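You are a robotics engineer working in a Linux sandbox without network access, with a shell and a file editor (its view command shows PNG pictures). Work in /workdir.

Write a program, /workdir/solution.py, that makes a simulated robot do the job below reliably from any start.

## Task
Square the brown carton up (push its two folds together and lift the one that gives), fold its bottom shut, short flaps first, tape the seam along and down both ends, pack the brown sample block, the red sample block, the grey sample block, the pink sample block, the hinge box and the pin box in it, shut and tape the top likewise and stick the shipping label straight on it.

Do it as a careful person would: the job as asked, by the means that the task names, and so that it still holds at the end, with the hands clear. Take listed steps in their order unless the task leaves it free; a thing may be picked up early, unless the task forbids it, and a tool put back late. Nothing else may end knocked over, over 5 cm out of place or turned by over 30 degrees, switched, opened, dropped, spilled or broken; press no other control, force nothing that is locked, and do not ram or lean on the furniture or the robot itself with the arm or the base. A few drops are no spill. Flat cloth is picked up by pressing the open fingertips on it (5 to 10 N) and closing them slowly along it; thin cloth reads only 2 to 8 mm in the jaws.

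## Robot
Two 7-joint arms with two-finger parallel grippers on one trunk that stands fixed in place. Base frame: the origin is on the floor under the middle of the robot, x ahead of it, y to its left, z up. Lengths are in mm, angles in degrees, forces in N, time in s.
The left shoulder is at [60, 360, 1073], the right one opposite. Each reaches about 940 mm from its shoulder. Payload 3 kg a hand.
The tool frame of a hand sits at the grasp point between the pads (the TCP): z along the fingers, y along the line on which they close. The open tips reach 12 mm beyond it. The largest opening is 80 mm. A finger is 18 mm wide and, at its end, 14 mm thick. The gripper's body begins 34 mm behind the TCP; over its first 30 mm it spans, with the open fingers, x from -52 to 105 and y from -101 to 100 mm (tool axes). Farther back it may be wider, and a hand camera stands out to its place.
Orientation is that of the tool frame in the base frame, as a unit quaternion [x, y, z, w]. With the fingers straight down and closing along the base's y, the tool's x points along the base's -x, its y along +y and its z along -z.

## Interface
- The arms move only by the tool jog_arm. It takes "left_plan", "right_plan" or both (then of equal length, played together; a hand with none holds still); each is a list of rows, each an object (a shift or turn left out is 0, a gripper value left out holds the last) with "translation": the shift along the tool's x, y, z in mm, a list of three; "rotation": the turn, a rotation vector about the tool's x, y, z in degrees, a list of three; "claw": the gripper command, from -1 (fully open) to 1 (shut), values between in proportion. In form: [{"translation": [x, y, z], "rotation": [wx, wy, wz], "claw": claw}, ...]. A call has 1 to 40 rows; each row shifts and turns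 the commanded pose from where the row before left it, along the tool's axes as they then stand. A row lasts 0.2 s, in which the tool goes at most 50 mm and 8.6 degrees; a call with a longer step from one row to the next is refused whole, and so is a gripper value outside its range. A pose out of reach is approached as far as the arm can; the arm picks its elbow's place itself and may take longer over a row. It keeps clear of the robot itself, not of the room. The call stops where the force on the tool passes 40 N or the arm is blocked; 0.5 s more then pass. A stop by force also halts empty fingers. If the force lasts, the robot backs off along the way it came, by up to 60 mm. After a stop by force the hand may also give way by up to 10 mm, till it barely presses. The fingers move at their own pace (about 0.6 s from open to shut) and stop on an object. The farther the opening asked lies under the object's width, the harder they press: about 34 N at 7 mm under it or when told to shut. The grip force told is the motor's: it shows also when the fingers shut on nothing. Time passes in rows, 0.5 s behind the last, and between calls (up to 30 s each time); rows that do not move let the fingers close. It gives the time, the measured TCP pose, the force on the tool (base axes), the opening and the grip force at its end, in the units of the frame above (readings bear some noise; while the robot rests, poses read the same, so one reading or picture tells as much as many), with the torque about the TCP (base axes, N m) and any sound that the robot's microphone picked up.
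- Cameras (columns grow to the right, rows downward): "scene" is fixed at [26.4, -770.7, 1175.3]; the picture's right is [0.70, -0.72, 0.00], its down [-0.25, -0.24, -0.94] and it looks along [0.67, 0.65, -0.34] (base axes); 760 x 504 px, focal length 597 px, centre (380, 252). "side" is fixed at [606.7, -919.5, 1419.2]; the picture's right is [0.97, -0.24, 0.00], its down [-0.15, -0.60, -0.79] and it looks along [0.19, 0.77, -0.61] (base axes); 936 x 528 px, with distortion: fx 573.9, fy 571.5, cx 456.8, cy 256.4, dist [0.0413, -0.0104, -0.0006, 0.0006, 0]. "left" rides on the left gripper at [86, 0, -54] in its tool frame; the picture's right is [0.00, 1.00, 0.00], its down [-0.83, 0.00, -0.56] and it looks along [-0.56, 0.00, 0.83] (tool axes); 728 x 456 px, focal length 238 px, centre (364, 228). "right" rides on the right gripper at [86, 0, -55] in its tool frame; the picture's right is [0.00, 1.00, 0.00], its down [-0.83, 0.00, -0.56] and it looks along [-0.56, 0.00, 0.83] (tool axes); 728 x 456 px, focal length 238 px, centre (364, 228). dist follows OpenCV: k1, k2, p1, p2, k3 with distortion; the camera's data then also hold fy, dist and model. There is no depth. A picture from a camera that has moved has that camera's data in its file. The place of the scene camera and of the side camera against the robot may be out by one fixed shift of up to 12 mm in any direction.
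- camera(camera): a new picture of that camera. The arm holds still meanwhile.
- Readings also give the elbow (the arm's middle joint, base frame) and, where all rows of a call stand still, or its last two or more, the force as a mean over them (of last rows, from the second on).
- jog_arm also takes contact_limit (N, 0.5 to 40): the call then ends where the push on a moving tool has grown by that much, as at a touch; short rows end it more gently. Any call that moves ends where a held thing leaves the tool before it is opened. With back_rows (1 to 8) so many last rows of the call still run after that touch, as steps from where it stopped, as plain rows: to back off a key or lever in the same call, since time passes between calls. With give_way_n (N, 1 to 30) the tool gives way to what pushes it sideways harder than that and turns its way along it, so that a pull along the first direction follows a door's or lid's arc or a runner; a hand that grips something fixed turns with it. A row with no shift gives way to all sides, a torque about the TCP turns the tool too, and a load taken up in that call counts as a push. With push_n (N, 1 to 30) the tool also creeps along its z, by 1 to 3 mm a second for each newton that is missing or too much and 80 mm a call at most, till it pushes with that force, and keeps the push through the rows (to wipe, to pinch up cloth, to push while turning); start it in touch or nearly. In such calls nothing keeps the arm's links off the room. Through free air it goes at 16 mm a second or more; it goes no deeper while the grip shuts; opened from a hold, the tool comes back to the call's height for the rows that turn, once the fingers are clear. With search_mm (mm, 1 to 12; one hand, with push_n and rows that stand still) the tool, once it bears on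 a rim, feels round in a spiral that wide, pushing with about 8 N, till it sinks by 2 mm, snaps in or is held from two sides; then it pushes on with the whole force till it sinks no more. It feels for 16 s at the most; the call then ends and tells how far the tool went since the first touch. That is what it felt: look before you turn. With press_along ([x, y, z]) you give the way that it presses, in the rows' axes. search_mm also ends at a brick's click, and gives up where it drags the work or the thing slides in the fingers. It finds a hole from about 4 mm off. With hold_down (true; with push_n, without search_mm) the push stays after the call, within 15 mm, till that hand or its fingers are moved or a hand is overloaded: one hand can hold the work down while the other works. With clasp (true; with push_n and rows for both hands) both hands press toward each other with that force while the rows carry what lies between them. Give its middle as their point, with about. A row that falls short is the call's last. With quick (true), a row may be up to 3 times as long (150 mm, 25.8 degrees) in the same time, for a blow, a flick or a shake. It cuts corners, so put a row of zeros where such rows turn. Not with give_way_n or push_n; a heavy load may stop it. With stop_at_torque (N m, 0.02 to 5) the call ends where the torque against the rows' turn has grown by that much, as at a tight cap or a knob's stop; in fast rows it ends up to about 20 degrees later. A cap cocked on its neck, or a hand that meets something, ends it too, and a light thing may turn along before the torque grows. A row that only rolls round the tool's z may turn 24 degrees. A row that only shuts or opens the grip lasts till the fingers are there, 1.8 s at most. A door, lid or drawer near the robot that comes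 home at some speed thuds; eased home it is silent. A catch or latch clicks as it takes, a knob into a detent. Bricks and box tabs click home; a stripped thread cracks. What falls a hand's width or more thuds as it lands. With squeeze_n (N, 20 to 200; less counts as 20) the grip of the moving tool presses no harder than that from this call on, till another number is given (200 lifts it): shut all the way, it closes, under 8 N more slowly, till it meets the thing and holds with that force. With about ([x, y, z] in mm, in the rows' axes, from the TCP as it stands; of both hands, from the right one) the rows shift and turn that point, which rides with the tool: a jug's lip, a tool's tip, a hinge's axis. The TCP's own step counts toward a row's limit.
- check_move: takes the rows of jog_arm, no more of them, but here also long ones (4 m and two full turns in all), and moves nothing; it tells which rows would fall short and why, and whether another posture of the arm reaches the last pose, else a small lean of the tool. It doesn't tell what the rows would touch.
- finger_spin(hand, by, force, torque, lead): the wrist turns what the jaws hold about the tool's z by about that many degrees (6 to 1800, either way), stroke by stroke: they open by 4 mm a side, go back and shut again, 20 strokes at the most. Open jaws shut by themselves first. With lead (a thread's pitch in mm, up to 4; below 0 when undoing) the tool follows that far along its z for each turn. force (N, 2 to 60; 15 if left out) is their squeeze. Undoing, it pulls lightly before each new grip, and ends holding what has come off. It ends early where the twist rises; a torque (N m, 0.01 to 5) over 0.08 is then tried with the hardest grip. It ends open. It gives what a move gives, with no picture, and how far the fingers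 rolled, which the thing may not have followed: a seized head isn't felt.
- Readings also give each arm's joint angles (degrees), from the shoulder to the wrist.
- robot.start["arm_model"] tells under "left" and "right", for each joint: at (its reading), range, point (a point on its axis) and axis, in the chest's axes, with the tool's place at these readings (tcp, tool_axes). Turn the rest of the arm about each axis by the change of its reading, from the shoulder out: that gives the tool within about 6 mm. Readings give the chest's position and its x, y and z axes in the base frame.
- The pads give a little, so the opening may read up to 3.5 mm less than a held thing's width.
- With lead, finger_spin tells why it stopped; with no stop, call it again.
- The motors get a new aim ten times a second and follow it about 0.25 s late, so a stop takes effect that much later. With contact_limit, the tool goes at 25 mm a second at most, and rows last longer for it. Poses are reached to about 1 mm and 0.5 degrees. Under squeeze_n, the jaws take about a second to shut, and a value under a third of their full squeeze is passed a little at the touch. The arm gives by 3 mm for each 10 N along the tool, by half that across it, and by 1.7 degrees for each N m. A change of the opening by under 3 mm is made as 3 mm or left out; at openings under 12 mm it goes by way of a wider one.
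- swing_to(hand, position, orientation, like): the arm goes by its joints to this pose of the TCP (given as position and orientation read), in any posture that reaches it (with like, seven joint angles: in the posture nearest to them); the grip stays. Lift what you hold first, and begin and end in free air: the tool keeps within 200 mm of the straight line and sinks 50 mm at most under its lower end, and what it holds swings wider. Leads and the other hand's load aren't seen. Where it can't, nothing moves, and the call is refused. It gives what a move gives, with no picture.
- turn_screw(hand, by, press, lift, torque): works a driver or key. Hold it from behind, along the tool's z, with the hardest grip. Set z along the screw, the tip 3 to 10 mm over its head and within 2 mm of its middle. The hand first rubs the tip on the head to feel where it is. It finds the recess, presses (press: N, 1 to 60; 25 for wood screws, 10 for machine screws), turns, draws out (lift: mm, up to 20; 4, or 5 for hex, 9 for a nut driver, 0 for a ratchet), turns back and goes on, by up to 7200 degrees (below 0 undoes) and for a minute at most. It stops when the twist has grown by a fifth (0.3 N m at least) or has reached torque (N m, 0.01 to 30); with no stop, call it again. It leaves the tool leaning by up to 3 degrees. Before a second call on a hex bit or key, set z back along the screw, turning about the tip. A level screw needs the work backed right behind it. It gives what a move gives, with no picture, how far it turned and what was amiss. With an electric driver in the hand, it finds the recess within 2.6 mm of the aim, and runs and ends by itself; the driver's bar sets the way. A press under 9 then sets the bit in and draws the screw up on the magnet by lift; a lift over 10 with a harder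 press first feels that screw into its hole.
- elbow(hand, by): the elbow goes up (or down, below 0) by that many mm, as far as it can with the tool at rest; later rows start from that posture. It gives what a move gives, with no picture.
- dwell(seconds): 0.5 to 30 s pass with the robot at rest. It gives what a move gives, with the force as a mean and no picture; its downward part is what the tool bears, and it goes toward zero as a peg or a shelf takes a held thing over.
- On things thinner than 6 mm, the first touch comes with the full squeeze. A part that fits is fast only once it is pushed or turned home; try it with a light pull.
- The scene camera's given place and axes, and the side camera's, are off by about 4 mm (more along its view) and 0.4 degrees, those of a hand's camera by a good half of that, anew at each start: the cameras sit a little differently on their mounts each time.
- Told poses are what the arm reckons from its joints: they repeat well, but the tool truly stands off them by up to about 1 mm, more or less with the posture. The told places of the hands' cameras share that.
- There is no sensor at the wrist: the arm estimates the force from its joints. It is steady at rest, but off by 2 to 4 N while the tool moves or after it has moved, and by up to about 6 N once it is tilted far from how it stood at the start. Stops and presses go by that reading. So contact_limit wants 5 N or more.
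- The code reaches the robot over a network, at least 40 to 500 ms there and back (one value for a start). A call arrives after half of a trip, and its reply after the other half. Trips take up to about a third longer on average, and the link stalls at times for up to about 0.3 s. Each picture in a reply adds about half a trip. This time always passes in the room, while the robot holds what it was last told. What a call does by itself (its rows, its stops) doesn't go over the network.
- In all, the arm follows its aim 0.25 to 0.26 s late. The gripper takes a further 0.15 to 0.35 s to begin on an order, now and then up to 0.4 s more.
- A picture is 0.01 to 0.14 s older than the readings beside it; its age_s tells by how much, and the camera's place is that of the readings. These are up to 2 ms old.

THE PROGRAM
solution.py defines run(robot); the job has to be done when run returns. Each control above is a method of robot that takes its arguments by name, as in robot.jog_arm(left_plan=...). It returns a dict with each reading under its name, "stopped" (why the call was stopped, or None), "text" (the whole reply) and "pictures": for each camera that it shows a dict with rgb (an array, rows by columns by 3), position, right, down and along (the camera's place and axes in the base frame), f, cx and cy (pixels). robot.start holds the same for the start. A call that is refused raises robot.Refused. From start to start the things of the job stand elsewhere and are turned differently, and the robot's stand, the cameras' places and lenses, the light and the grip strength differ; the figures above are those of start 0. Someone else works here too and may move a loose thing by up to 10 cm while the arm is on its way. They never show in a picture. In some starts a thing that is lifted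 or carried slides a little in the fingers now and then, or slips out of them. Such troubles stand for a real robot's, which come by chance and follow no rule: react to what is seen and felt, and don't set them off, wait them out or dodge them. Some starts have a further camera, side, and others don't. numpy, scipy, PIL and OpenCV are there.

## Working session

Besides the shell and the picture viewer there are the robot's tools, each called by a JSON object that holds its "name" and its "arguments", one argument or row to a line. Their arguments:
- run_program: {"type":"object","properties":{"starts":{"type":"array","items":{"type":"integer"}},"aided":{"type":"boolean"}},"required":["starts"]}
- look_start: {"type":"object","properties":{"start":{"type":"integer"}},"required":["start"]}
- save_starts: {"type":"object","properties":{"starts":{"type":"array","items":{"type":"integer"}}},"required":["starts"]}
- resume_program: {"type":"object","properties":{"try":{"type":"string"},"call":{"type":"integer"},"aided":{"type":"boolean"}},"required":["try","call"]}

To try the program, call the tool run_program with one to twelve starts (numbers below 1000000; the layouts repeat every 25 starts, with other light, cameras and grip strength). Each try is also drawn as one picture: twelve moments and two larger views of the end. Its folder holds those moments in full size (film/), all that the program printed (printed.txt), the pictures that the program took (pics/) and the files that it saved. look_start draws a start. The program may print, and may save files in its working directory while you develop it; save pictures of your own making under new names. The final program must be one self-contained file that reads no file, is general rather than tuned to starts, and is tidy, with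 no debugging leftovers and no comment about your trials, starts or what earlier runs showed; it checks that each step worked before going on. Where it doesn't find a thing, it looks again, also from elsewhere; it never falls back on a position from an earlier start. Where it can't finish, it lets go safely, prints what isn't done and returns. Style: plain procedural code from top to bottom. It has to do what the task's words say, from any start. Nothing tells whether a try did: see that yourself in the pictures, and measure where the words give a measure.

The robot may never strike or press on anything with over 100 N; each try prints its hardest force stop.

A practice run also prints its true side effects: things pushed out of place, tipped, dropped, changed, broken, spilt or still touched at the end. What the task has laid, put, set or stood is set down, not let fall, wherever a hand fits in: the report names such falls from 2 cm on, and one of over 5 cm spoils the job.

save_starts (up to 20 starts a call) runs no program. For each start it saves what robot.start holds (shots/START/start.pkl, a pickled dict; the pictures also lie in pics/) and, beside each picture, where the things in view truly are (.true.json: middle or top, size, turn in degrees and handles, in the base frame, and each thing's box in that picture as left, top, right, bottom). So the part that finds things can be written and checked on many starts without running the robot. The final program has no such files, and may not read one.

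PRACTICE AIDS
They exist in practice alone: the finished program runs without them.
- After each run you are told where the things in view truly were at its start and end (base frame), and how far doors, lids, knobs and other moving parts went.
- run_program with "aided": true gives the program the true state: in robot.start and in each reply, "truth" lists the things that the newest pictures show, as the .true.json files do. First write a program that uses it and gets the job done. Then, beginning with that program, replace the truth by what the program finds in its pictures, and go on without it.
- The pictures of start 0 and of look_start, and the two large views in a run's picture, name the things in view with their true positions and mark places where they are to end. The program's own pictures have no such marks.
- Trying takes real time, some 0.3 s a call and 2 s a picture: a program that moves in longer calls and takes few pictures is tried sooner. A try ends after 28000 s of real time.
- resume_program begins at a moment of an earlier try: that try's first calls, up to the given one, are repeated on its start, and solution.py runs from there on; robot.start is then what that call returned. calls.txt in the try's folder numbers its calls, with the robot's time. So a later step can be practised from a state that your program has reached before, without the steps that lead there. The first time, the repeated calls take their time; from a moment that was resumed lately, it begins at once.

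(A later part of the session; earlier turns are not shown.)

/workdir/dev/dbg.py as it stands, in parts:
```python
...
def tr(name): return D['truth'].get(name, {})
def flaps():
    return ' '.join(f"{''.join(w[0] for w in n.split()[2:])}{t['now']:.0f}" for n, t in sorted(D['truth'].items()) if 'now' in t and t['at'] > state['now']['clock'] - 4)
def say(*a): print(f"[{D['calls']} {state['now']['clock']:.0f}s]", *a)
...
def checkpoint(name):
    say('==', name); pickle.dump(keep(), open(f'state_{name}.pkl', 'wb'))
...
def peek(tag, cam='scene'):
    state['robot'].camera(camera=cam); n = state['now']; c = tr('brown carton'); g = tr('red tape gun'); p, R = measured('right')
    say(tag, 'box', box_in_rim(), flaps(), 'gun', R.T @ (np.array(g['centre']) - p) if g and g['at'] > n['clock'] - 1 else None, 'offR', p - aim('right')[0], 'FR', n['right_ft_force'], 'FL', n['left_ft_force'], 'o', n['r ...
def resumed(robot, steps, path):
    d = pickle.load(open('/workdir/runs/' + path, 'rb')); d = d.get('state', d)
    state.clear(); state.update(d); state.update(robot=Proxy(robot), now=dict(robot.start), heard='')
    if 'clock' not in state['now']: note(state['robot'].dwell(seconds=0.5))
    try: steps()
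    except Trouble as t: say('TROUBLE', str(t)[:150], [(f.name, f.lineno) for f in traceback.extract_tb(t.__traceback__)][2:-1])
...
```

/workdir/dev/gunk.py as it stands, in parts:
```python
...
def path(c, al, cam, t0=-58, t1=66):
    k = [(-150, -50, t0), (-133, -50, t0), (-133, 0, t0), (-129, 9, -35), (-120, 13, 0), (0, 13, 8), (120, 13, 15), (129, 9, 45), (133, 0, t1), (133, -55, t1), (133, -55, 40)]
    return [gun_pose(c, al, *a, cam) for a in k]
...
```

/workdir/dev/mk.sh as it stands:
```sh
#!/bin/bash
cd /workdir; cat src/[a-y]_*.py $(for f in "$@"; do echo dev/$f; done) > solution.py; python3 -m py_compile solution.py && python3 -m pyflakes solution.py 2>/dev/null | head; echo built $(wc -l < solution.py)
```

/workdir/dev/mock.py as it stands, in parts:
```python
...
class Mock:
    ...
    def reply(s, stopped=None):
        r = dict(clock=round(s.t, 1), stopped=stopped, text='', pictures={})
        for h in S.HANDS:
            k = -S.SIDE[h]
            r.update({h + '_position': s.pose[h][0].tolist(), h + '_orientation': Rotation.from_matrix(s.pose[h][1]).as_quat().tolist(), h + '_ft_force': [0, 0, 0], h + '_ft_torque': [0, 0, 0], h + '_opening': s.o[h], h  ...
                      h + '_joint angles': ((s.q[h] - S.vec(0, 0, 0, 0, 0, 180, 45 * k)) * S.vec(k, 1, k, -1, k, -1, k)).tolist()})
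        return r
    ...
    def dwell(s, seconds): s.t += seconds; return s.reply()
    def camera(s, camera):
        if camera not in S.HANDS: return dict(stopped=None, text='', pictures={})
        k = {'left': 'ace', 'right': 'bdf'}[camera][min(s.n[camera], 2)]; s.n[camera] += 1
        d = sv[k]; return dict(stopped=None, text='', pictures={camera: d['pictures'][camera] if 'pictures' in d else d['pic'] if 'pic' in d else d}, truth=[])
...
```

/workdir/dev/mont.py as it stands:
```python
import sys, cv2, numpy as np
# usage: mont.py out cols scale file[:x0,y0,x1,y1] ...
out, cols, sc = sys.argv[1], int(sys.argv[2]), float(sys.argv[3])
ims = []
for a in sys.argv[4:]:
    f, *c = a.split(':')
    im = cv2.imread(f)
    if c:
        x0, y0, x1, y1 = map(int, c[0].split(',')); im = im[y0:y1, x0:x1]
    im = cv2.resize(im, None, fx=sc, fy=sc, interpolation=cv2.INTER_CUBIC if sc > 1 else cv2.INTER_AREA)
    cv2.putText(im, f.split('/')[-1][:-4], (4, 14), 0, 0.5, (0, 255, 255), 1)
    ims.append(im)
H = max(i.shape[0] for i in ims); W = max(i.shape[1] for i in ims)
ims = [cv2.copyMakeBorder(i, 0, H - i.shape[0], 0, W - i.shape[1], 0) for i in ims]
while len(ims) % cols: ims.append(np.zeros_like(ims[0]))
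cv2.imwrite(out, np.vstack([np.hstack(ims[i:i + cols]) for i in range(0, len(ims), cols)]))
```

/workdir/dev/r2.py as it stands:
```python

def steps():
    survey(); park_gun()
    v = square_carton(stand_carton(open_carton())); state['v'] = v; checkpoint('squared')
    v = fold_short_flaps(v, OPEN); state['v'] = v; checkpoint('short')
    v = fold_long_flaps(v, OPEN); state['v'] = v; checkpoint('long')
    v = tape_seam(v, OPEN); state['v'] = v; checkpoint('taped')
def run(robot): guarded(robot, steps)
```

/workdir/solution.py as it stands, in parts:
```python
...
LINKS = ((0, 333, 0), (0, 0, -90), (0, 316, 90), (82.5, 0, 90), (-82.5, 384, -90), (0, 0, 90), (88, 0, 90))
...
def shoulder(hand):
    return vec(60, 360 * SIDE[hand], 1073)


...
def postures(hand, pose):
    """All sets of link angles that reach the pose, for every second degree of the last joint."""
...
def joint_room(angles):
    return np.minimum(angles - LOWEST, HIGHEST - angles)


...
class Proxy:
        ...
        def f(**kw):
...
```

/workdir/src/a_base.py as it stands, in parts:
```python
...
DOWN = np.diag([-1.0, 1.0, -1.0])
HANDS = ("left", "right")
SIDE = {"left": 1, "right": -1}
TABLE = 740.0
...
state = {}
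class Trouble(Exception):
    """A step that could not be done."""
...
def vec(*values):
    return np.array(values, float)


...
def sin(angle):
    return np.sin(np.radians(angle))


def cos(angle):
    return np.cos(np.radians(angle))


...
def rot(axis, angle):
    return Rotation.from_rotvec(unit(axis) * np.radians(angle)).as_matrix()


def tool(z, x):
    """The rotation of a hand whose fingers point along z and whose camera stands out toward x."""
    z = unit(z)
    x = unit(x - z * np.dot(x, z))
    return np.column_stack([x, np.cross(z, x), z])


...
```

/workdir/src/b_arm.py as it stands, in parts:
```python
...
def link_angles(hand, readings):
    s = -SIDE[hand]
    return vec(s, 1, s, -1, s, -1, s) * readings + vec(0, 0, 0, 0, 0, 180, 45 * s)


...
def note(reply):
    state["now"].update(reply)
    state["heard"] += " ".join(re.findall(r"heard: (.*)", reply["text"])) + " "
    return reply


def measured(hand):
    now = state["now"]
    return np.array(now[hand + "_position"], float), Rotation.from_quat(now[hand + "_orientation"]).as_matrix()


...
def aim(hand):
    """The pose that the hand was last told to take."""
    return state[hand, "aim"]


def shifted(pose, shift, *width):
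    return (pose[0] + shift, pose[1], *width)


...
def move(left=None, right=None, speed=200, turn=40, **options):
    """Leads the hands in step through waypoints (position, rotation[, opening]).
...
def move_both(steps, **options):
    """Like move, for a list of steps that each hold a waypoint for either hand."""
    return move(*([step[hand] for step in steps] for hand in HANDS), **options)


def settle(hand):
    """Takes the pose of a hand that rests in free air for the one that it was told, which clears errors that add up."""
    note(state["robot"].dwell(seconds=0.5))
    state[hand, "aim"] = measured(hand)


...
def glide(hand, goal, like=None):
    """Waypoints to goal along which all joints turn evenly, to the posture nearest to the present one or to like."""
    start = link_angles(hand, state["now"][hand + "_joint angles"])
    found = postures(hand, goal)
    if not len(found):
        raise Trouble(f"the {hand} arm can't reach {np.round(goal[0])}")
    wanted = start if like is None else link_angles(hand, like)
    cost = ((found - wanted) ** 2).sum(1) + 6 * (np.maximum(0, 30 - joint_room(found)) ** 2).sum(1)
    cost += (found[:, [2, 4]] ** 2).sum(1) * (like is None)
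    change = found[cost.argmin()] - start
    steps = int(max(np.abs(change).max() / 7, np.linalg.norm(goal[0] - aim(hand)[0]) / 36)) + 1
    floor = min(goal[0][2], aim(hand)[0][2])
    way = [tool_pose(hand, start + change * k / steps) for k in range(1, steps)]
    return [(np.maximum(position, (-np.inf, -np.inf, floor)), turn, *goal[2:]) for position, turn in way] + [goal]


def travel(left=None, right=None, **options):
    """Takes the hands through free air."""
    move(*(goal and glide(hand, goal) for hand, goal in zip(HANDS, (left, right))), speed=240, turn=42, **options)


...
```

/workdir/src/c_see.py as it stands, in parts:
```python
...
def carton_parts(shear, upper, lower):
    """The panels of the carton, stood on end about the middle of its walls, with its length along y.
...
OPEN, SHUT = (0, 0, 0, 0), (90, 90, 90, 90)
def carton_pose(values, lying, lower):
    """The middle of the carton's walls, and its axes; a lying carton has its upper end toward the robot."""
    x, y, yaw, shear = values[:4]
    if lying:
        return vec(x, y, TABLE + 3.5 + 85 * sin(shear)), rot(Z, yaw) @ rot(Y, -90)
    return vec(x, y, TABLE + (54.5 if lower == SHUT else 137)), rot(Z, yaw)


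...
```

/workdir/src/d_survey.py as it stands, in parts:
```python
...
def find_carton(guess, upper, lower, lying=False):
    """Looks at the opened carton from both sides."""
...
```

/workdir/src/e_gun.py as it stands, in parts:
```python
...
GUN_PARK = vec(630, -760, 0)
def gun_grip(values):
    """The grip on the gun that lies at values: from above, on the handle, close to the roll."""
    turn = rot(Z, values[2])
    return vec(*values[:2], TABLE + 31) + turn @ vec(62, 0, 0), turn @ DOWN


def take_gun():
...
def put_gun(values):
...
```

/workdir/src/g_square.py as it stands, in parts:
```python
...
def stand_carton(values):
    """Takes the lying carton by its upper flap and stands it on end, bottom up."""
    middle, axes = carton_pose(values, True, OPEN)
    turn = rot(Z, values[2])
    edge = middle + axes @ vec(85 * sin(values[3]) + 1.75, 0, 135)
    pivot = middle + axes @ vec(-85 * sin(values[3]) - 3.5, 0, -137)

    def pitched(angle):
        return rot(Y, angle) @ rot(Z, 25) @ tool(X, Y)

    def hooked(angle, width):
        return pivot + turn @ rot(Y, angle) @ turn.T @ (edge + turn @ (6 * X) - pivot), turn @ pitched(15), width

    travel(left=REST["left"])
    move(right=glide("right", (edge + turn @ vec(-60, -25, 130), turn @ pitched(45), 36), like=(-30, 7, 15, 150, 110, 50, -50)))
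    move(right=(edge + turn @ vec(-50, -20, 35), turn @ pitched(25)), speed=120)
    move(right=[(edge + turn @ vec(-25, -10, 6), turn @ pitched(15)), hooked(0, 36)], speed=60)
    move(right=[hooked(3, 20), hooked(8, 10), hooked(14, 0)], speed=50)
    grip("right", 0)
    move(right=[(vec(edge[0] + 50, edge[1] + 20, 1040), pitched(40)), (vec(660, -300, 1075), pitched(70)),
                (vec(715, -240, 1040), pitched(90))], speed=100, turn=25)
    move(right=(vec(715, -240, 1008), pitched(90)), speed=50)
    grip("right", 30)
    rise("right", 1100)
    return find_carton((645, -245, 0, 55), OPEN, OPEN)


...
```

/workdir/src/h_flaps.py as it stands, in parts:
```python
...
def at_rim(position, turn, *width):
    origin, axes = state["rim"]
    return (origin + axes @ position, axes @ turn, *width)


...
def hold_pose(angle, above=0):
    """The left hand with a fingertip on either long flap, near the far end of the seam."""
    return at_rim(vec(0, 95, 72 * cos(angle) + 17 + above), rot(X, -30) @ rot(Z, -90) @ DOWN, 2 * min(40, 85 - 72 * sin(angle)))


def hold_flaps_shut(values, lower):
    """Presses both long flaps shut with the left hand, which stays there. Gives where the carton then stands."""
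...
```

{"name": "resume_program", "arguments": {
  "try": "052_start5",
  "call": 117,
  "aided": true
}}

```text
start 5: the program ran to its end; ended at 289 s after 27 calls; force stops 0; side effects: none; picture: runs/053_start5/film.png
truly, at the start (base frame, mm): brown carton middle [737.0, -156.0, 742.0], turned -99.0 degrees; sample block middle [624.0, 94.0, 751.0], turned -86.0 degrees; brown carton inside top [693.0, -149.0, 828.0], turned -99.0 degrees; sample block middle [572.0, 218.0, 751.0], turned 78.0 degrees; sample block middle [877.0, 221.0, 751.0], turned -134.0 degrees; sample block middle [748.0, 270.0, 751.0], turned 76.0 degrees; hinge box middle [737.0, 92.0, 756.0], turned 106.0 degrees; pin box middle [665.0, 251.0, 756.0], turned -68.0 degrees; shipping label middle [907.0, 81.0, 815.0], turned -111.0 degrees; brown carton back bottom flap middle [618.0, -310.0, 752.0], turned to 0.0 degrees (shut 90.0, open 0.0); brown carton front bottom flap middle [644.0, -142.0, 742.0], turned to 0.0 degrees (shut 90.0, open 0.0); brown carton left bottom flap middle [653.0, -108.0, 749.0], turned to 0.0 degrees (shut 90.0, open 0.0); brown carton back wall middle [711.0, -324.0, 752.0], turned to 178.0 degrees (shut 90.0, open 0.0); brown carton right bottom flap middle [617.0, -345.0, 745.0], turned to -0.0 degrees (shut 90.0, open 0.0); brown carton left wall middle [742.0, -121.0, 749.0], turned to 2.0 degrees (shut 90.0, open 0.0); brown carton right wall middle [706.0, -359.0, 745.0], turned to 2.0 degrees (shut 90.0, open 0.0)
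truly, at the end (base frame, mm): brown carton middle [621.0, -327.0, 876.0], turned -40.0 degrees; sample block middle [624.0, 94.0, 751.0], turned -86.0 degrees; brown carton inside top [677.0, -261.0, 921.0], turned -40.0 degrees; sample block middle [572.0, 218.0, 751.0], turned 78.0 degrees; sample block middle [877.0, 221.0, 751.0], turned -134.0 degrees; sample block middle [748.0, 270.0, 751.0], turned 76.0 degrees; hinge box middle [737.0, 92.0, 756.0], turned 106.0 degrees; pin box middle [665.0, 251.0, 756.0], turned -68.0 degrees; shipping label middle [907.0, 81.0, 815.0], turned -111.0 degrees; brown carton left bottom flap middle [618.0, -213.0, 922.0], turned to 91.3 degrees (shut 90.0, open 0.0); brown carton right bottom flap middle [740.0, -312.0, 922.0], turned to 91.1 degrees (shut 90.0, open 0.0); brown carton left wall middle [586.0, -184.0, 876.0], turned to 87.7 degrees (shut 90.0, open 0.0); brown carton right wall middle [772.0, -341.0, 876.0], turned to 87.7 degrees (shut 90.0, open 0.0); brown carton front bottom flap middle [649.0, -294.0, 927.0], turned to 90.3 degrees (shut 90.0, open 0.0); brown carton back bottom flap middle [710.0, -232.0, 927.0], turned to 90.3 degrees (shut 90.0, open 0.0); brown carton left top flap middle [586.0, -184.0, 787.0], turned to -0.2 degrees (shut 90.0, open 0.0)
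truly, parts that move: brown carton back bottom flap turns from 90 (shut) to 0 (open) degrees: 0 at the start, 0 to 90.3 on the way, 90.3 at the end; brown carton front bottom flap turns from 90 (shut) to 0 (open) degrees: 0 at the start, 0 to 90.3 on the way, 90.3 at the end; brown carton left bottom flap turns from 90 (shut) to 0 (open) degrees: 0 at the start, 0 to 91.4 on the way, 91.3 at the end; brown carton back wall turns from 90 (shut) to 0 (open) degrees: 178 at the start, 92.3 to 178 on the way, 92.3 at the end; brown carton right bottom flap turns from 90 (shut) to 0 (open) degrees: -0 at the start, -0 to 91.1 on the way, 91.1 at the end; brown carton left wall turns from 90 (shut) to 0 (open) degrees: 2 at the start, 2 to 87.8 on the way, 87.7 at the end; brown carton right wall turns from 90 (shut) to 0 (open) degrees: 2 at the start, 2 to 87.7 on the way, 87.7 at the end; brown carton left top flap turns from 90 (shut) to 0 (open) degrees: -0.2 at the start, -0.2 to -0.2 on the way, -0.2 at the end
[5 251s] edge box [-0.3  7.  -0.9] offR [0. 0. 0.] FR [ 3.4 -4.2 -4.3] FL [-4.1  1.1 15.3] o 22.0 ['rip,', 'rip']
[7 253s] wall box [-0.4  5.6 -0.9] offR [ 0.7  1.1 -0.4] FR [ 4.3  0.5 -1.7] FL [-2.9  1.8 16.8] o 22.0 ['rip']
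[9 256s] down box [-0.4  5.6 -0.9] offR [0.9 1.  0. ] FR [ 2.6 -0.  -1.5] FL [-4.1 -1.2 14.6] o 22.0 ['rip']
[11 257s] cut48 box [-0.4  5.6 -0.9] offR [ 0.7  0.4 -0.8] FR [ 2.3 -0.7 -4.9] FL [-3.8 -0.2 15.3] o 22.0 []
[13 259s] cut42 box [-0.4  5.6 -0.9] offR [ 0.9  0.1 -0.9] FR [ 2.6 -2.4 -1.9] FL [-4.  -0.6 15.2] o 22.0 []
[15 260s] cut38 box [-0.4  5.6 -0.9] offR [1.3 0.4 0.6] FR [2.3 2.6 0.7] FL [-3.7 -1.8 15.2] o 22.0 ['snap']
[18 270s]    
[27 289s] == taped
```

```bash
cd /workdir; f=$(ls runs/053_start5/pics/*.png | tail -2); python3 dev/mont.py tmp/m.png 2 1.6 $(for a in $f; do echo $a:170,80,570,380; done)
```

```text
(no output)
```

View /workdir/tmp/m.png

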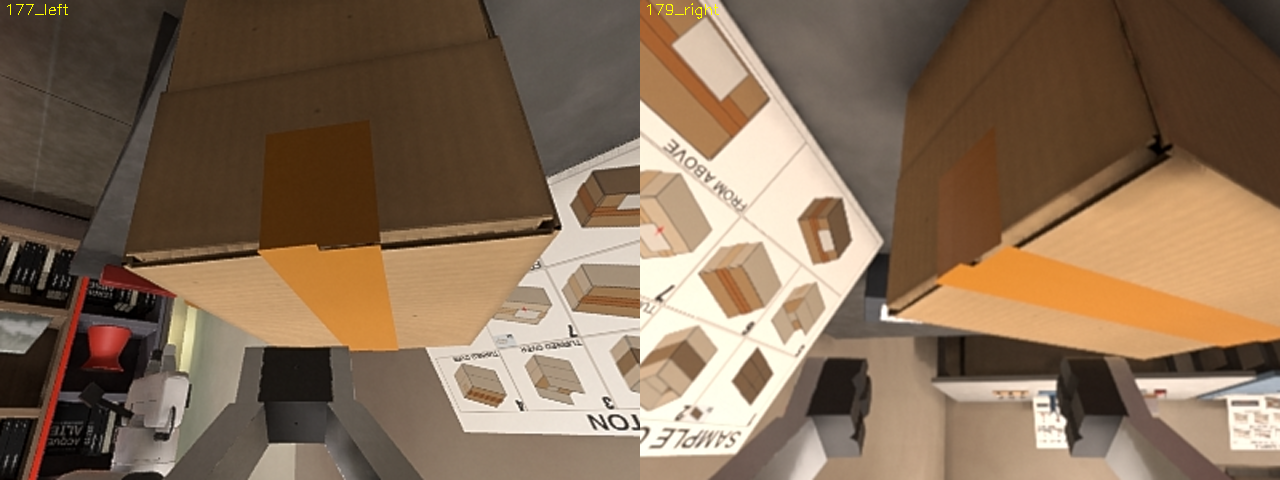

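```bash
cd /workdir && cat > src/i_tape.py <<'E'


# ---------------------------------------------------------------- taping

TAPING_POSTURE = (-10, 45, -10, 75, 105, 72, 95)
END, TOP = 136.5, 13.0


def gun_pose(y, z, lean):
    """The right hand when the gun's roller is at y, z of the rim's frame and its handle trails by lean."""
    u, v = -sin(lean) * Y - cos(lean) * Z, sin(lean) * Z - cos(lean) * Y
    return at_rim(vec(-2, y, z) - 175 * u + 27 * v, np.column_stack([u, v, np.cross(u, v)]) @ DOWN)


def steady_pose(above, aside=0, back=0):
    """The left hand's shut fingers on the far flap, beside the gun's way."""
    return at_rim(vec(65 + aside, 60 + back, 18 + above), rot(Z, -70) @ rot(X, -42) @ rot(Z, -115) @ DOWN, 0)


def roll(*steps, speed=30):
    """Leads the roller through steps (y, z, lean) and gives what was heard meanwhile."""
    state["heard"] = ""
    move(right=[gun_pose(*step) for step in steps], speed=speed, turn=18)
    return state["heard"]


def feel_with_roller(step, way):
    """Moves the roller along way through step, where it should touch, and shifts the rim's frame to fit the touch."""
    origin, axes = state["rim"]
    expected, way = gun_pose(*step), axes @ way
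    if not move(right=shifted(expected, 15 * way), contact_limit=6, speed=15):
        raise Trouble("the roller did not meet the carton")
    state["rim"] = origin + way * (way @ (aim("right")[0] - expected[0])), axes
    move(left=shifted(aim("left"), -4 * Z), speed=25)


def roll_tape():
    """Rolls the tape up one end wall, along the seam and down the other end wall, and cuts it there.

    The roller goes round the corners in the air, because it would jam on them.
    """
    roll((-155, 0, -38), (-147, -62, -38), speed=70)
    feel_with_roller((-END, -62, -38), Y)
    if "rip" not in roll((2.5 - END, -62, -38), (2.5 - END, -2, -38)):
        raise Trouble("the tape did not catch on the end wall")
    roll((-END, 8, -36), (-131, 18, -22), (-118, 20, -2))
    feel_with_roller((-118, TOP, -2), -Z)
    if "rip" not in roll((-118, TOP - 1.3, -2), (-15, TOP - 1.3, -2), speed=40):
        raise Trouble("the tape did not catch on the seam")
    move(left=[hold_pose(90, 30), shifted(hold_pose(90, 50), state["rim"][1] @ (90 * X), 0), steady_pose(30, 30), steady_pose(8)], speed=80)
    settle("left")
    move(left=steady_pose(-10), speed=30)
    roll((121, TOP - 1.3, -2), speed=40)
    roll((125, TOP + 3, 5), (135, TOP + 3, 35), (END + 6, 6, 56), (END + 6, -2, 56))
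    settle("right")
    for wall in END - vec(2, 4.5, 7, 9.5, 12):
        if "rip" in roll((wall, -2, 56), speed=20):
            break
    if "rip" not in roll((wall - 0.5, -2, 56), (wall - 0.5, -57, 56)):
        raise Trouble("the tape did not catch on the second end wall")
    for lean in (38, 34, 30, 26):
        if "snap" in roll((wall + 1, -57, lean), speed=20):
            break
    else:
        raise Trouble("the tape was not cut")
    roll((175, -55, 30), speed=50)


def tape_seam(values, lower):
    values = hold_flaps_shut(values, lower)
    take_gun()
    move(right=shifted(aim("right"), 120 * Z))
    move(right=glide("right", gun_pose(-175, 60, -30), like=TAPING_POSTURE), speed=150, turn=30)
    roll_tape()
    move(left=[steady_pose(30, 30), steady_pose(170, 190, 200)], speed=120)
    move(right=[gun_pose(175, 60, 20), gun_pose(-60, 90, 0)], speed=120, turn=30)
    travel(right=shifted(gun_grip(GUN_PARK), 200 * Z))
    put_gun(GUN_PARK)
    return find_carton(values, SHUT, lower)
E
cat > src/j_turn.py <<'E'


# ---------------------------------------------------------------- turning the carton over

TURNING_PLACE = vec(640, -240, 0)
PACKING_PLACE = vec(608, -175, 0)


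def upright_clasp(place, shear, z, gap):
    """Both hands from above, the sides of their fingers gap mm off the end walls of the carton at place."""
    middle, turn = vec(*place[:2], z), rot(Z, place[2] + shear - 90)
    return {hand: (middle + rot(Z, place[2]) @ (SIDE[hand] * (132.5 + gap) * Y), turn @ tool(-Z, SIDE[hand] * Y), 60) for hand in HANDS}


def carry_between_hands(values, goal, lower):
    """Takes the shut carton between both hands and sets it down at goal."""
    start, shear = values[:3], values[3]
    z = carton_pose(values, False, lower)[0][2] + 35
    travel(*upright_clasp(start, shear, z + 70, 12).values())
    move_both([upright_clasp(start, shear, z, 12)], speed=80)
    settle(*HANDS)
    move_both([upright_clasp(start, shear, z, -2.5), upright_clasp(start, shear, z + 6, -2.5)], speed=25)
    move_both([upright_clasp(place, shear, z + 6, -2.5) for place in np.linspace(start, goal, 8)[1:]], speed=100, turn=25)
    move_both([upright_clasp(goal, shear, z, -2.5), upright_clasp(goal, shear, z, 20)], speed=30)
    move_both([upright_clasp(goal, shear, z + 70, 40)])


def level_clasp(middle, roll, gap):
    """Both hands nearly level, their fingertips gap mm off the end walls, rolled toward the robot."""
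    return {hand: (middle + SIDE[hand] * (137.4 + gap) * Y, rot(Y, -roll) @ tool(vec(0, -SIDE[hand] * sin(75), -cos(75)), Z), 44)
            for hand in HANDS}


def tumble(point, angle, start, goal):
    """Gives the carton, tipped by angle so far, a quarter turn between the hands, which hold it at its point.

    Its middle goes from start to goal, and its lowest edge stays close to the table.
    """
    corners = np.vstack(carton_parts(90, SHUT, OPEN)) - point

    def held(turned, lift, gap):
        turn = rot(Y, angle + turned)
        middle = start + (goal - start) * np.clip(turned / 30 - 2, 0, 1) + turn @ point
        return level_clasp(vec(*middle[:2], TABLE + lift - (corners @ turn.T)[:, 2].min()), 90 - turned, gap)

    travel(*held(0, 60, 30).values())
    move_both([held(0, 0, 12)], speed=80)
    settle(*HANDS)
    move_both([held(0, 0, -3.5), held(0, 8, -3.5)], speed=25)
    move_both([held(turned, 8, -3.5) for turned in range(10, 91, 10)], speed=100, turn=25)
    move_both([held(90, 0, -3.5), held(90, 0, 10)], speed=25)
    move_both([held(90, 60, 30)])


def turn_carton_over(values):
    carry_between_hands(values, TURNING_PLACE, OPEN)
    peek("carried")
    tumble(vec(0, 0, 0), 0, TURNING_PLACE, TURNING_PLACE)
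    peek("lying")
    tumble(vec(-33, 0, -27.5), 90, TURNING_PLACE, PACKING_PLACE)
    peek("over")
    move(*(shifted(aim(hand), vec(0, 40 * SIDE[hand], 160)) for hand in HANDS))
    return find_carton((*PACKING_PLACE, 90), OPEN, SHUT)
E
python3 - <<'E'
p='/workdir/src/b_arm.py'; s=open(p).read()
s=s.replace('''def settle(hand):
    """Takes the pose of a hand that rests in free air for the one that it was told, which clears errors that add up."""
    note(state["robot"].dwell(seconds=0.5))
    state[hand, "aim"] = measured(hand)
''','''def settle(*hands):
    """Takes the pose of a hand that rests in free air for the one that it was told, which clears errors that add up."""
    note(state["robot"].dwell(seconds=0.5))
    state.update({(hand, "aim"): measured(hand) for hand in hands})
''')
open(p,'w').write(s)
p='/workdir/dev/r2.py'; s=open(p).read()
s=s.replace("checkpoint('taped')\n","checkpoint('taped')\n    v = turn_carton_over(v); state['v'] = v; checkpoint('over')\n")
open(p,'w').write(s)
p='/workdir/dev/mock.py'; s=open(p).read()
s=s.replace("stopped=stopped, text='', pictures={})\n        for h","stopped=stopped, text='heard: rip snap', pictures={})\n        for h")
open(p,'w').write(s)
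E
bash dev/mk.sh dbg.py r2.py && python3 dev/mock.py 13 | tail -n +9; cat dev/t7.py | head -20
```

```text
built 1068
[88 170s] carton [ 685. -270.   50.   88.   90.   90.   90.   90.] q1.00  
   WARN ('roll', 873) right limit [ -74.   90.  100. -154.   17.  211.  110.] at [ 570. -176. 1115.]
   WARN ('roll', 873) right jump [ -74.   85.   96. -156.    4.  213.  118.] -> [ -95.   39.  111. -144.  131.  150.   28.] at [ 552. -161. 1111.]
   WARN ('tape_seam', 927) right jump [ -15.   12.    4. -108.  101.  115.   94.] -> [  15.   14.  -30. -107.  104.  109.   92.] at [ 757. -356. 1185.]
[125 268s] carton [ 685. -270.   50.   88.   90.   90.   90.   90.] q1.00  
[125 268s] == taped
   WARN ('tumble', 975) left limit [  35.   98.  -86. -111.  -61.  180.   20.] at [613. -73. 920.]
   WARN ('tumble', 976) left limit [  34.   97.  -85. -108.  -72.  177.   36.] at [613. -77. 907.]
   WARN ('tumble', 978) left limit [  30.   97.  -80. -103.  -76.  172.   40.] at [613. -94. 862.]
[151 325s] carton [ 608. -175.    0.   90.    0.    0.    0.    0.] q1.00  
[151 325s] == over
import sys; sys.path.insert(0,'/workdir')
import numpy as np, solution as S
from solution import *
np.set_printoptions(precision=0, suppress=True, linewidth=200)
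for lower in (OPEN, SHUT):
    set_rim((685,-270,50,90), lower)
    for st in ((-131,-66,-38),(-15,7,5),(80,8,8),(120,11,18),(126,9,36),(130,3,46),(130,4,55),(130,-25,55),(130,-66,48),(136,-66,25),(175,-56,30),(175,60,20),(-60,90,0)):
        p=gun_pose(*st); f=postures('right',p); f=f[(f[:,4]>0)&(f[:,1]>-40)]
        if not len(f): print(st,'none'); continue
        r=joint_room(f).min(1); ok=f[(np.abs(f[:,2])<70)]
        print(st,p[0],'best',f[r.argmax()],round(r.max()), ' elbow-up', (ok[joint_room(ok).min(1).argmax()], round(joint_room(ok).min(1).max())) if len(ok) else None)
```

```bash
cd /workdir && cat > dev/t10.py <<'E'
import sys; sys.path.insert(0,'/workdir')
import numpy as np
from solution import *
np.set_printoptions(precision=0, suppress=True, linewidth=200)
def chain(h,q):
    p,R=shoulder(h)-333*Z,np.eye(3); pts=[]
    for (o,l,t),a in zip(LINKS,q):
        p=p+o*R[:,0]; R=R@rot(X,t)@rot(Z,a); p=p+l*R[:,2]; pts.append(p)
    return pts
for hand in HANDS:
  for m,b in (((640,-240,877),90),((640,-240,890),45),((640,-240,830),0),((612,-240,862),90),((641,-175,822),0)):
    p=level_clasp(vec(*m),b,0)[hand]; f=postures(hand,p); r=joint_room(f).min(1); f=f[r>8]; r=r[r>8]
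    el=np.array([chain(hand,q)[3] for q in f]); wr=np.array([chain(hand,q)[5] for q in f]); k=el[:,2]>1000; f,el,wr,r=f[k],el[k],wr[k],r[k]
    print(hand,m,b)
    seen=[]
    for i in np.argsort(-r):
        if all(np.abs(f[i]-s).max()>45 for s in seen):
            seen.append(f[i]); print('    ',f[i],round(r[i]),'elbow',el[i],'wrist',wr[i])
        if len(seen)>2: break
E
python3 dev/t10.py
```

```text
left (640, -240, 877) 90
     [  -5.   51.  -28. -100. -117.  126.   28.] 47 elbow [ 346.  296. 1217.] wrist [562.  91. 961.]
     [ -45.   47.   19. -103. -137.  104.   14.] 27 elbow [ 279.  175. 1229.] wrist [543.  86. 952.]
     [ 122.  -52. -147. -104. -145.   99.    8.] 17 elbow [ 252.  136. 1214.] wrist [535.  84. 947.]
left (640, -240, 890) 45
     [ -11.   45.  -23.  -99. -109.  133.  -28.] 54 elbow [ 326.  277. 1244.] wrist [ 563.   76. 1004.]
     [ -49.   44.   23. -102. -127.  113.  -38.] 37 elbow [ 264.  173. 1246.] wrist [550.  75. 995.]
     [ 113.  -53. -136. -103. -138.  102.  -46.] 26 elbow [ 225.  117. 1216.] wrist [541.  75. 987.]
left (640, -240, 830) 0
     [ -23.   52.   -6.  -91. -100.  122.  -82.] 47 elbow [ 331.  234. 1205.] wrist [587.  79. 951.]
     [ -61.   62.   42.  -94. -129.   96.  -92.] 35 elbow [ 257.  118. 1169.] wrist [576.  82. 942.]
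     [ 10.  68. -51. -92. -64. 150. -86.] 31 elbow [ 378.  351. 1146.] wrist [582.  80. 948.]
left (612, -240, 862) 90
     [   0.   52.  -34. -104. -117.  127.   34.] 47 elbow [ 352.  314. 1211.] wrist [542.  93. 948.]
     [ -45.   46.   16. -107. -138.  104.   18.] 26 elbow [ 276.  177. 1235.] wrist [520.  87. 940.]
     [ 118.  -52. -146. -109. -148.   96.   10.] 16 elbow [ 239.  127. 1215.] wrist [510.  84. 934.]
left (641, -175, 822) 0
     [ -27.   49.    6.  -98. -103.  112.  -80.] 50 elbow [ 324.  234. 1219.] wrist [591. 144. 945.]
     [ 14.  62. -46. -98. -69. 142. -82.] 37 elbow [ 371.  378. 1172.] wrist [588. 144. 943.]
     [ 119.  -63. -132. -100. -130.   87.  -90.] 32 elbow [ 261.  120. 1165.] wrist [579. 146. 936.]
right (640, -240, 877) 90
     [ -33.   43.   11. -110.   78.   92.  -16.] 56 elbow [ 298. -495. 1251.] wrist [ 545. -566.  954.]
     [  10.   50.  -37. -110.  102.   65.  -16.] 49 elbow [ 349. -361. 1225.] wrist [ 545. -566.  954.]
     [ 109.  -62. -126. -113.   47.  119.   -4.] 37 elbow [ 221. -625. 1177.] wrist [ 531. -562.  943.]
right (640, -240, 890) 45
     [ -24.   37.    3. -110.   74.   95.   32.] 62 elbow [ 295. -461. 1277.] wrist [ 558. -555. 1000.]
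     [ -66.   52.   51. -113.   46.  119.   44.] 47 elbow [ 232. -592. 1226.] wrist [ 543. -555.  989.]
     [  26.   57.  -57. -110.  106.   59.   32.] 42 elbow [ 350. -293. 1207.] wrist [ 558. -555. 1000.]
right (640, -240, 830) 0
     [-18.  47.  -3. -99.  67.  90.  76.] 52 elbow [ 332. -452. 1229.] wrist [ 595. -558.  956.]
     [ -59.   59.   45. -103.   33.  113.   92.] 40 elbow [ 267. -587. 1183.] wrist [ 576. -562.  942.]
     [ 117.  -64. -130. -103.   26.  116.   96.] 34 elbow [ 255. -605. 1166.] wrist [ 572. -563.  937.]
right (612, -240, 862) 90
     [ -29.   42.    5. -114.   79.   89.  -20.] 57 elbow [ 301. -484. 1255.] wrist [ 523. -568.  942.]
     [  19.   57.  -48. -114.  109.   55.  -18.] 42 elbow [ 358. -320. 1200.] wrist [ 520. -567.  940.]
     [ -72.   60.   52. -117.   49.  119.   -8.] 39 elbow [ 213. -626. 1185.] wrist [ 507. -564.  932.]
right (641, -175, 822) 0
     [ -18.   46.    4. -103.   68.   98.   76.] 53 elbow [ 332. -440. 1235.] wrist [ 596. -493.  948.]
     [ -58.   63.   51. -107.   31.  123.   94.] 36 elbow [ 274. -587. 1168.] wrist [ 575. -497.  931.]
     [ 122.  -63. -129. -107.   31.  123.   94.] 35 elbow [ 274. -587. 1168.] wrist [ 575. -497.  931.]
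```

```bash
cd /workdir && python3 - <<'E'
def sub(p,a,b):
    s=open(p).read(); assert a in s,(p,a); open(p,'w').write(s.replace(a,b))
sub('src/b_arm.py','wanted = start if like is None else link_angles(hand, like)','wanted = start if like is None else like')
sub('src/b_arm.py','''def travel(left=None, right=None, **options):
    """Takes the hands through free air."""
    move(*(goal and glide(hand, goal) for hand, goal in zip(HANDS, (left, right))), speed=240, turn=42, **options)''','''def travel(left=None, right=None, like=(None, None), **options):
    """Takes the hands through free air."""
    move(*(goal and glide(hand, goal, posture) for hand, goal, posture in zip(HANDS, (left, right), like)), speed=240, turn=42, **options)''')
sub('src/g_square.py','like=(-30, 7, 15, 150, 110, 50, -50)','like=(-30, 7, 15, -150, 110, 130, -5)')
sub('src/i_tape.py','(-10, 45, -10, 75, 105, 72, 95)','(-10, 45, -10, -75, 105, 108, 140)')
sub('src/j_turn.py','travel(*held(0, 60, 30).values())','travel(*held(0, 60, 30).values(), like=LEVEL_POSTURES)')
sub('src/j_turn.py','PACKING_PLACE = vec(608, -175, 0)\n','PACKING_PLACE = vec(608, -175, 0)\nLEVEL_POSTURES = ((-10, 45, -20, -100, -115, 125, 25), (-28, 40, 8, -110, 76, 92, -16))\n')
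E
bash dev/mk.sh dbg.py r2.py && python3 dev/mock.py 13 | tail -n +13; cat > dev/x1.py <<'E'

def peek(tag):
    for h in ('left', 'scene'): state['robot'].camera(camera=h)
    n = state['now']; c = tr('brown carton'); i = tr('brown carton inside')
    say(tag, c.get('centre'), c.get('yaw'), c.get('tilt'), i.get('top') or i.get('centre'), flaps(), 'F', n['left_ft_force'], n['right_ft_force'])
def steps():
    v = find_carton(state['v'], SHUT, OPEN)
    state['v'] = turn_carton_over(v); checkpoint('over')
def run(robot): resumed(robot, steps, '053_start5/state_taped.pkl')
E
bash dev/mk.sh dbg.py x1.py; tail -2 runs/053_start5/calls.txt
```

```text
built 1069
[125 268s] carton [ 685. -270.   50.   88.   90.   90.   90.   90.] q1.00  
[125 268s] == taped
   WARN ('find_carton', 601) left limit [ -80.   97.  117. -106. -112.   49.   30.] at [ 592.   60. 1042.]
   WARN ('find_carton', 601) right limit [  41.   97. -116. -108.  108.   22.  -18.] at [ 583. -399. 1042.]
[150 323s] carton [ 608. -175.    0.   90.    0.    0.    0.    0.] q1.00  
[150 323s] == over
built 1069
143 289.1 s jog_arm
144 289.2 s camera
```

```bash
cd /workdir && sed -i 's/cost += (found\[:, \[2, 4\]\] \*\* 2).sum(1) \* (like is None)/cost += 3 * (found[:, [2, 4]] ** 2).sum(1) * (like is None)/' src/b_arm.py && bash dev/mk.sh dbg.py r2.py && python3 dev/mock.py 13 | grep -v carton; bash dev/mk.sh dbg.py x1.py
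```

```text
built 1069
[67 126s] == squared
[74 146s] == short
[81 164s] == long
   WARN ('roll', 873) right limit [ -74.   90.  100. -154.   17.  211.  110.] at [ 570. -176. 1115.]
   WARN ('roll', 873) right jump [ -74.   85.   96. -156.    4.  213.  118.] -> [ -95.   39.  111. -144.  131.  150.   28.] at [ 552. -161. 1111.]
   WARN ('tape_seam', 927) right jump [ -37.   12.   29. -109.  101.  120.   96.] -> [   0.   12.  -13. -108.  103.  113.   94.] at [ 756. -349. 1188.]
   WARN ('tape_seam', 927) right limit [   6.   96. -114.  -69.  113.   66.   -4.] at [ 705. -726.  977.]
   WARN ('put_gun', 643) right limit [   2.   97. -112.  -66.  105.   72.  -12.] at [ 672. -787.  948.]
[125 273s] == taped
   WARN ('tumble', 976) left limit [  34.   98.  -87. -108.  -53.  180.   16.] at [640. -73. 936.]
   WARN ('tumble', 977) left limit [  33.   99.  -86. -107.  -54.  179.   18.] at [640. -77. 921.]
   WARN ('tumble', 979) left limit [  29.   98.  -82. -101.  -64.  173.   28.] at [640. -94. 876.]
[151 331s] == over
built 1069
```

{"name": "resume_program", "arguments": {
  "try": "053_start5",
  "call": 144,
  "aided": true
}}

```text
start 5: the program ran to its end; ended at 353 s after 35 calls; force stops 0; side effects: none; picture: runs/054_start5/film.png
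truly, at the start (base frame, mm): brown carton middle [737.0, -156.0, 742.0], turned -99.0 degrees; sample block middle [624.0, 94.0, 751.0], turned -86.0 degrees; brown carton inside top [693.0, -149.0, 828.0], turned -99.0 degrees; sample block middle [572.0, 218.0, 751.0], turned 78.0 degrees; sample block middle [877.0, 221.0, 751.0], turned -134.0 degrees; sample block middle [748.0, 270.0, 751.0], turned 76.0 degrees; hinge box middle [737.0, 92.0, 756.0], turned 106.0 degrees; pin box middle [665.0, 251.0, 756.0], turned -68.0 degrees; shipping label middle [907.0, 81.0, 815.0], turned -111.0 degrees; brown carton back bottom flap middle [618.0, -310.0, 752.0], turned to 0.0 degrees (shut 90.0, open 0.0); brown carton front bottom flap middle [644.0, -142.0, 742.0], turned to 0.0 degrees (shut 90.0, open 0.0); brown carton left bottom flap middle [653.0, -108.0, 749.0], turned to 0.0 degrees (shut 90.0, open 0.0); brown carton back wall middle [711.0, -324.0, 752.0], turned to 178.0 degrees (shut 90.0, open 0.0); brown carton right bottom flap middle [617.0, -345.0, 745.0], turned to -0.0 degrees (shut 90.0, open 0.0); brown carton left wall middle [742.0, -121.0, 749.0], turned to 2.0 degrees (shut 90.0, open 0.0); brown carton right wall middle [706.0, -359.0, 745.0], turned to 2.0 degrees (shut 90.0, open 0.0)
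truly, at the end (base frame, mm): brown carton middle [695.0, -173.0, 792.0], turned -90.0 degrees; sample block middle [624.0, 94.0, 751.0], turned -86.0 degrees; sample block middle [572.0, 218.0, 751.0], turned 78.0 degrees; sample block middle [877.0, 221.0, 751.0], turned -134.0 degrees; sample block middle [748.0, 270.0, 751.0], turned 76.0 degrees; hinge box middle [737.0, 92.0, 756.0], turned 106.0 degrees; pin box middle [665.0, 251.0, 756.0], turned -68.0 degrees; shipping label middle [907.0, 81.0, 815.0], turned -111.0 degrees; brown carton right top flap middle [609.0, -298.0, 882.0], turned to 0.5 degrees (shut 90.0, open 0.0); brown carton left top flap middle [608.0, -55.0, 882.0], turned to -0.2 degrees (shut 90.0, open 0.0); brown carton right wall middle [609.0, -299.0, 792.0], turned to 87.8 degrees (shut 90.0, open 0.0); brown carton left wall middle [608.0, -55.0, 792.0], turned to 87.8 degrees (shut 90.0, open 0.0); brown carton back top flap middle [523.0, -180.0, 886.0], turned to 1.2 degrees (shut 90.0, open 0.0); brown carton front top flap middle [695.0, -173.0, 886.0], turned to 0.2 degrees (shut 90.0, open 0.0); brown carton right bottom flap middle [607.0, -255.0, 746.0], turned to 90.0 degrees (shut 90.0, open 0.0); brown carton left bottom flap middle [610.0, -98.0, 746.0], turned to 90.0 degrees (shut 90.0, open 0.0)
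truly, parts that move: brown carton back bottom flap turns from 90 (shut) to 0 (open) degrees: 0 at the start, 0 to 90.3 on the way, 90.3 at the end; brown carton front bottom flap turns from 90 (shut) to 0 (open) degrees: 0 at the start, 0 to 90.3 on the way, 90.2 at the end; brown carton left bottom flap turns from 90 (shut) to 0 (open) degrees: 0 at the start, 0 to 91.4 on the way, 90 at the end; brown carton back wall turns from 90 (shut) to 0 (open) degrees: 178 at the start, 92.3 to 178 on the way, 92.3 at the end; brown carton right bottom flap turns from 90 (shut) to 0 (open) degrees: -0 at the start, -0 to 91.1 on the way, 90 at the end; brown carton left wall turns from 90 (shut) to 0 (open) degrees: 2 at the start, 2 to 87.8 on the way, 87.8 at the end; brown carton right wall turns from 90 (shut) to 0 (open) degrees: 2 at the start, 2 to 87.8 on the way, 87.8 at the end; brown carton back top flap turns from 90 (shut) to 0 (open) degrees: 0.6 at the start, 0.6 to 1.7 on the way, 1.2 at the end
[3 292s] carton [ 677.4 -261.1   48.3   89.4   86.4   88.2   90.3   90. ] q0.80 err[-1.9  1.7  1. ] yaw-40.0 bbf90 bw92 fbf90 lbf91 lw88 rbf91 rw88
[12 306s] carried [553.0, -239.0, 876.0] -88.0 90 [640.0, -237.0, 921.0] bbf90 fbf90 lbf91 ltf-0 lw88 rbf91 rtf0 rw88 F [-2.0, -1.2, -1.5] [0.2, 0.6, -0.5]
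[21 325s] lying [640.0, -237.0, 915.0] -90.0 180 [641.0, -236.0, 928.0] bbf90 fbf90 ftf0 lbf90 ltf-0 lw88 rbf90 rtf0 rw88 F [-2.6, 0.4, -2.3] [3.8, -0.2, 0.0]
[30 341s] over [695.0, -173.0, 792.0] -90.0 90 [641.0, -236.0, 928.0] btf1 fbf90 ftf0 lbf90 ltf-0 lw88 rbf90 rtf0 rw88 F [-0.6, -0.4, -3.5] [3.8, 1.5, 0.1]
[35 352s] carton [ 607.6 -175.7    0.2   92.4    3.1    2.     2.5   -3.6] q0.79 err[-0.7  1.   2.5] yaw-90.0 btf1 ftf0 lbf90 ltf-0 lw88 rbf90 rtf0 rw88
[35 352s] == over
```

```bash
cd /workdir; sed 's/ T\[[^]]*\]//g' runs/054_start5/trace.txt | cut -c1-210 | sed -n 2,30p; tail -1 runs/054_start5/calls.txt
```

```text
4 295.5 carry_between_hands [570, -164, 982] F[-1.9, -0.9, -1.8] o60.3 q[28, 41, 25, 75, -17, 68, 12] | [788, -358, 982] F[-0.3, 0.0, 1.0] o60.1 q[-28, 44, 40, 77, -29, 69, -124]  
5 297.1 carry_between_hands [570, -165, 912] F[-2.9, -1.3, 0.2] o60.3 q[29, 45, 23, 78, -18, 60, 13] | [787, -356, 911] F[-0.5, 1.1, 0.6] o60.1 q[-27, 48, 38, 80, -31, 62, -122]  
6 298.2 settle   
7 300.0 carry_between_hands [578, -173, 916] F[-9.3, 3.1, -1.1] o60.3 q[30, 47, 23, 74, -19, 62, 12] | [776, -351, 918] F[6.3, -4.8, -1.2] o60.1 q[-28, 46, 38, 84, -30, 61, -121]  
8 303.4 carry_between_hands [640, -107, 916] F[-3.5, 5.0, -1.2] o60.5 q[18, 49, 31, 73, -26, 64, -40] | [639, -373, 918] F[0.5, -4.7, -0.1] o60.2 q[-38, 21, 37, 120, -18, 44, -78]  
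9 305.1 carry_between_hands [640, -87, 912] F[-1.7, -0.3, -0.7] o60.3 q[15, 47, 31, 79, -26, 61, -40] | [640, -392, 911] F[-0.4, 0.7, -0.1] o60.1 q[-38, 22, 36, 120, -18, 44, -80]  
10 306.1 carry_between_hands [639, -66, 981] F[-2.0, -1.2, -1.5] o60.3 q[12, 40, 33, 80, -22, 66, -42] | [640, -413, 982] F[0.2, 0.6, -0.5] o60.1 q[-42, 15, 39, 117, -11, 52, -87]  
13 314.1 tumble [639, -72, 936] F[-0.4, -0.1, -2.0] o44.3 q[-32, 87, 82, 105, 75, 9, -75] | [640, -408, 936] F[6.6, 0.1, 2.3] o43.9 q[-63, 45, 42, 112, 61, 75, -51]  
14 315.5 tumble [639, -91, 875] F[-1.1, 0.3, -2.4] o44.3 q[-26, 84, 72, 99, 85, 20, -82] | [640, -390, 876] F[5.5, 0.4, 0.5] o43.9 q[-60, 52, 40, 110, 60, 72, -55]  
15 316.6 settle   
16 318.4 tumble [641, -102, 883] F[-0.7, 6.8, -2.6] o43.9 q[-24, 83, 72, 98, 85, 19, -80] | [640, -377, 884] F[6.1, -6.7, 0.5] o44.1 q[-60, 51, 41, 112, 61, 71, -55]  
17 322.7 tumble [642, -102, 836] F[0.6, 6.2, 0.7] o44.3 q[-9, 66, 49, 92, 67, 32, 40] | [640, -377, 838] F[4.5, -5.7, 6.7] o43.9 q[-42, 49, 26, 101, 50, 77, 38]  
18 324.3 tumble [640, -93, 829] F[-1.5, 0.4, -1.2] o44.3 q[-10, 66, 49, 93, 67, 33, 39] | [640, -387, 828] F[5.5, 0.9, 0.7] o43.9 q[-42, 51, 25, 100, 49, 77, 38]  
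19 325.3 tumble [641, -72, 889] F[-2.6, 0.4, -2.3] o44.3 q[-14, 57, 51, 99, 68, 34, 43] | [639, -407, 888] F[3.8, -0.2, 0.0] o43.9 q[-45, 44, 25, 102, 50, 82, 41]  
22 329.7 tumble [613, -72, 922] F[0.3, -1.3, -3.5] o44.3 q[-32, 80, 76, 108, 91, 17, -85] | [612, -408, 921] F[6.4, -0.3, 2.0] o43.9 q[-65, 44, 42, 116, 61, 76, -54]  
23 331.1 tumble [612, -91, 861] F[1.0, 0.9, -2.1] o44.3 q[-27, 83, 70, 102, 90, 22, -87] | [612, -389, 861] F[5.8, 0.9, 0.6] o43.9 q[-61, 52, 39, 114, 60, 72, -58]  
24 332.2 settle   
25 334.0 tumble [614, -102, 868] F[1.4, 9.2, -0.7] o44.5 q[-25, 83, 71, 101, 92, 20, -88] | [613, -379, 868] F[6.4, -7.1, -1.2] o44.3 q[-61, 50, 40, 116, 61, 71, -58]  
26 338.2 tumble [644, -37, 829] F[0.7, 5.9, -2.6] o44.5 q[-16, 62, 48, 99, 68, 36, 38] | [641, -313, 829] F[3.1, -5.1, 0.7] o44.2 q[-38, 49, 27, 105, 54, 71, 37]  
27 339.9 tumble [642, -27, 821] F[-2.6, 0.4, -2.3] o44.3 q[-17, 63, 48, 99, 67, 37, 37] | [641, -323, 822] F[4.3, 1.6, 0.8] o43.9 q[-39, 50, 28, 104, 52, 71, 37]  
28 340.9 tumble [641, -8, 882] F[-0.6, -0.4, -3.5] o44.3 q[-21, 54, 50, 105, 68, 39, 41] | [641, -343, 882] F[3.8, 1.5, 0.1] o43.9 q[-42, 43, 28, 106, 53, 75, 40]  
31 342.8 turn_carton_over [641, 32, 1041] F[-1.7, -1.2, -2.8] o44.3 q[-33, 33, 58, 112, 68, 48, 55] | [642, -382, 1042] F[5.5, 2.3, 0.1] o43.9 q[-47, 27, 30, 105, 55, 88, 51]  
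32 351.5 find_carton [603, 57, 1058] F[0.7, -1.4, -0.4] o44.3 q[-32, 19, 63, 111, -3, 52, -59] | [603, -406, 1053] F[0.6, 0.4, -0.1] o43.9 q[-50, 4, 40, 118, 18, 64, -99]  
33 352.3 find_carton [603, 57, 1058] F[-0.1, -1.5, -1.0] o44.3 q[-32, 19, 63, 111, -3, 52, -59] | [603, -408, 1057] F[1.2, 1.9, -0.4] o43.9 q[-50, 2, 40, 119, 17, 63, -106]  
179 352.6 s camera
```

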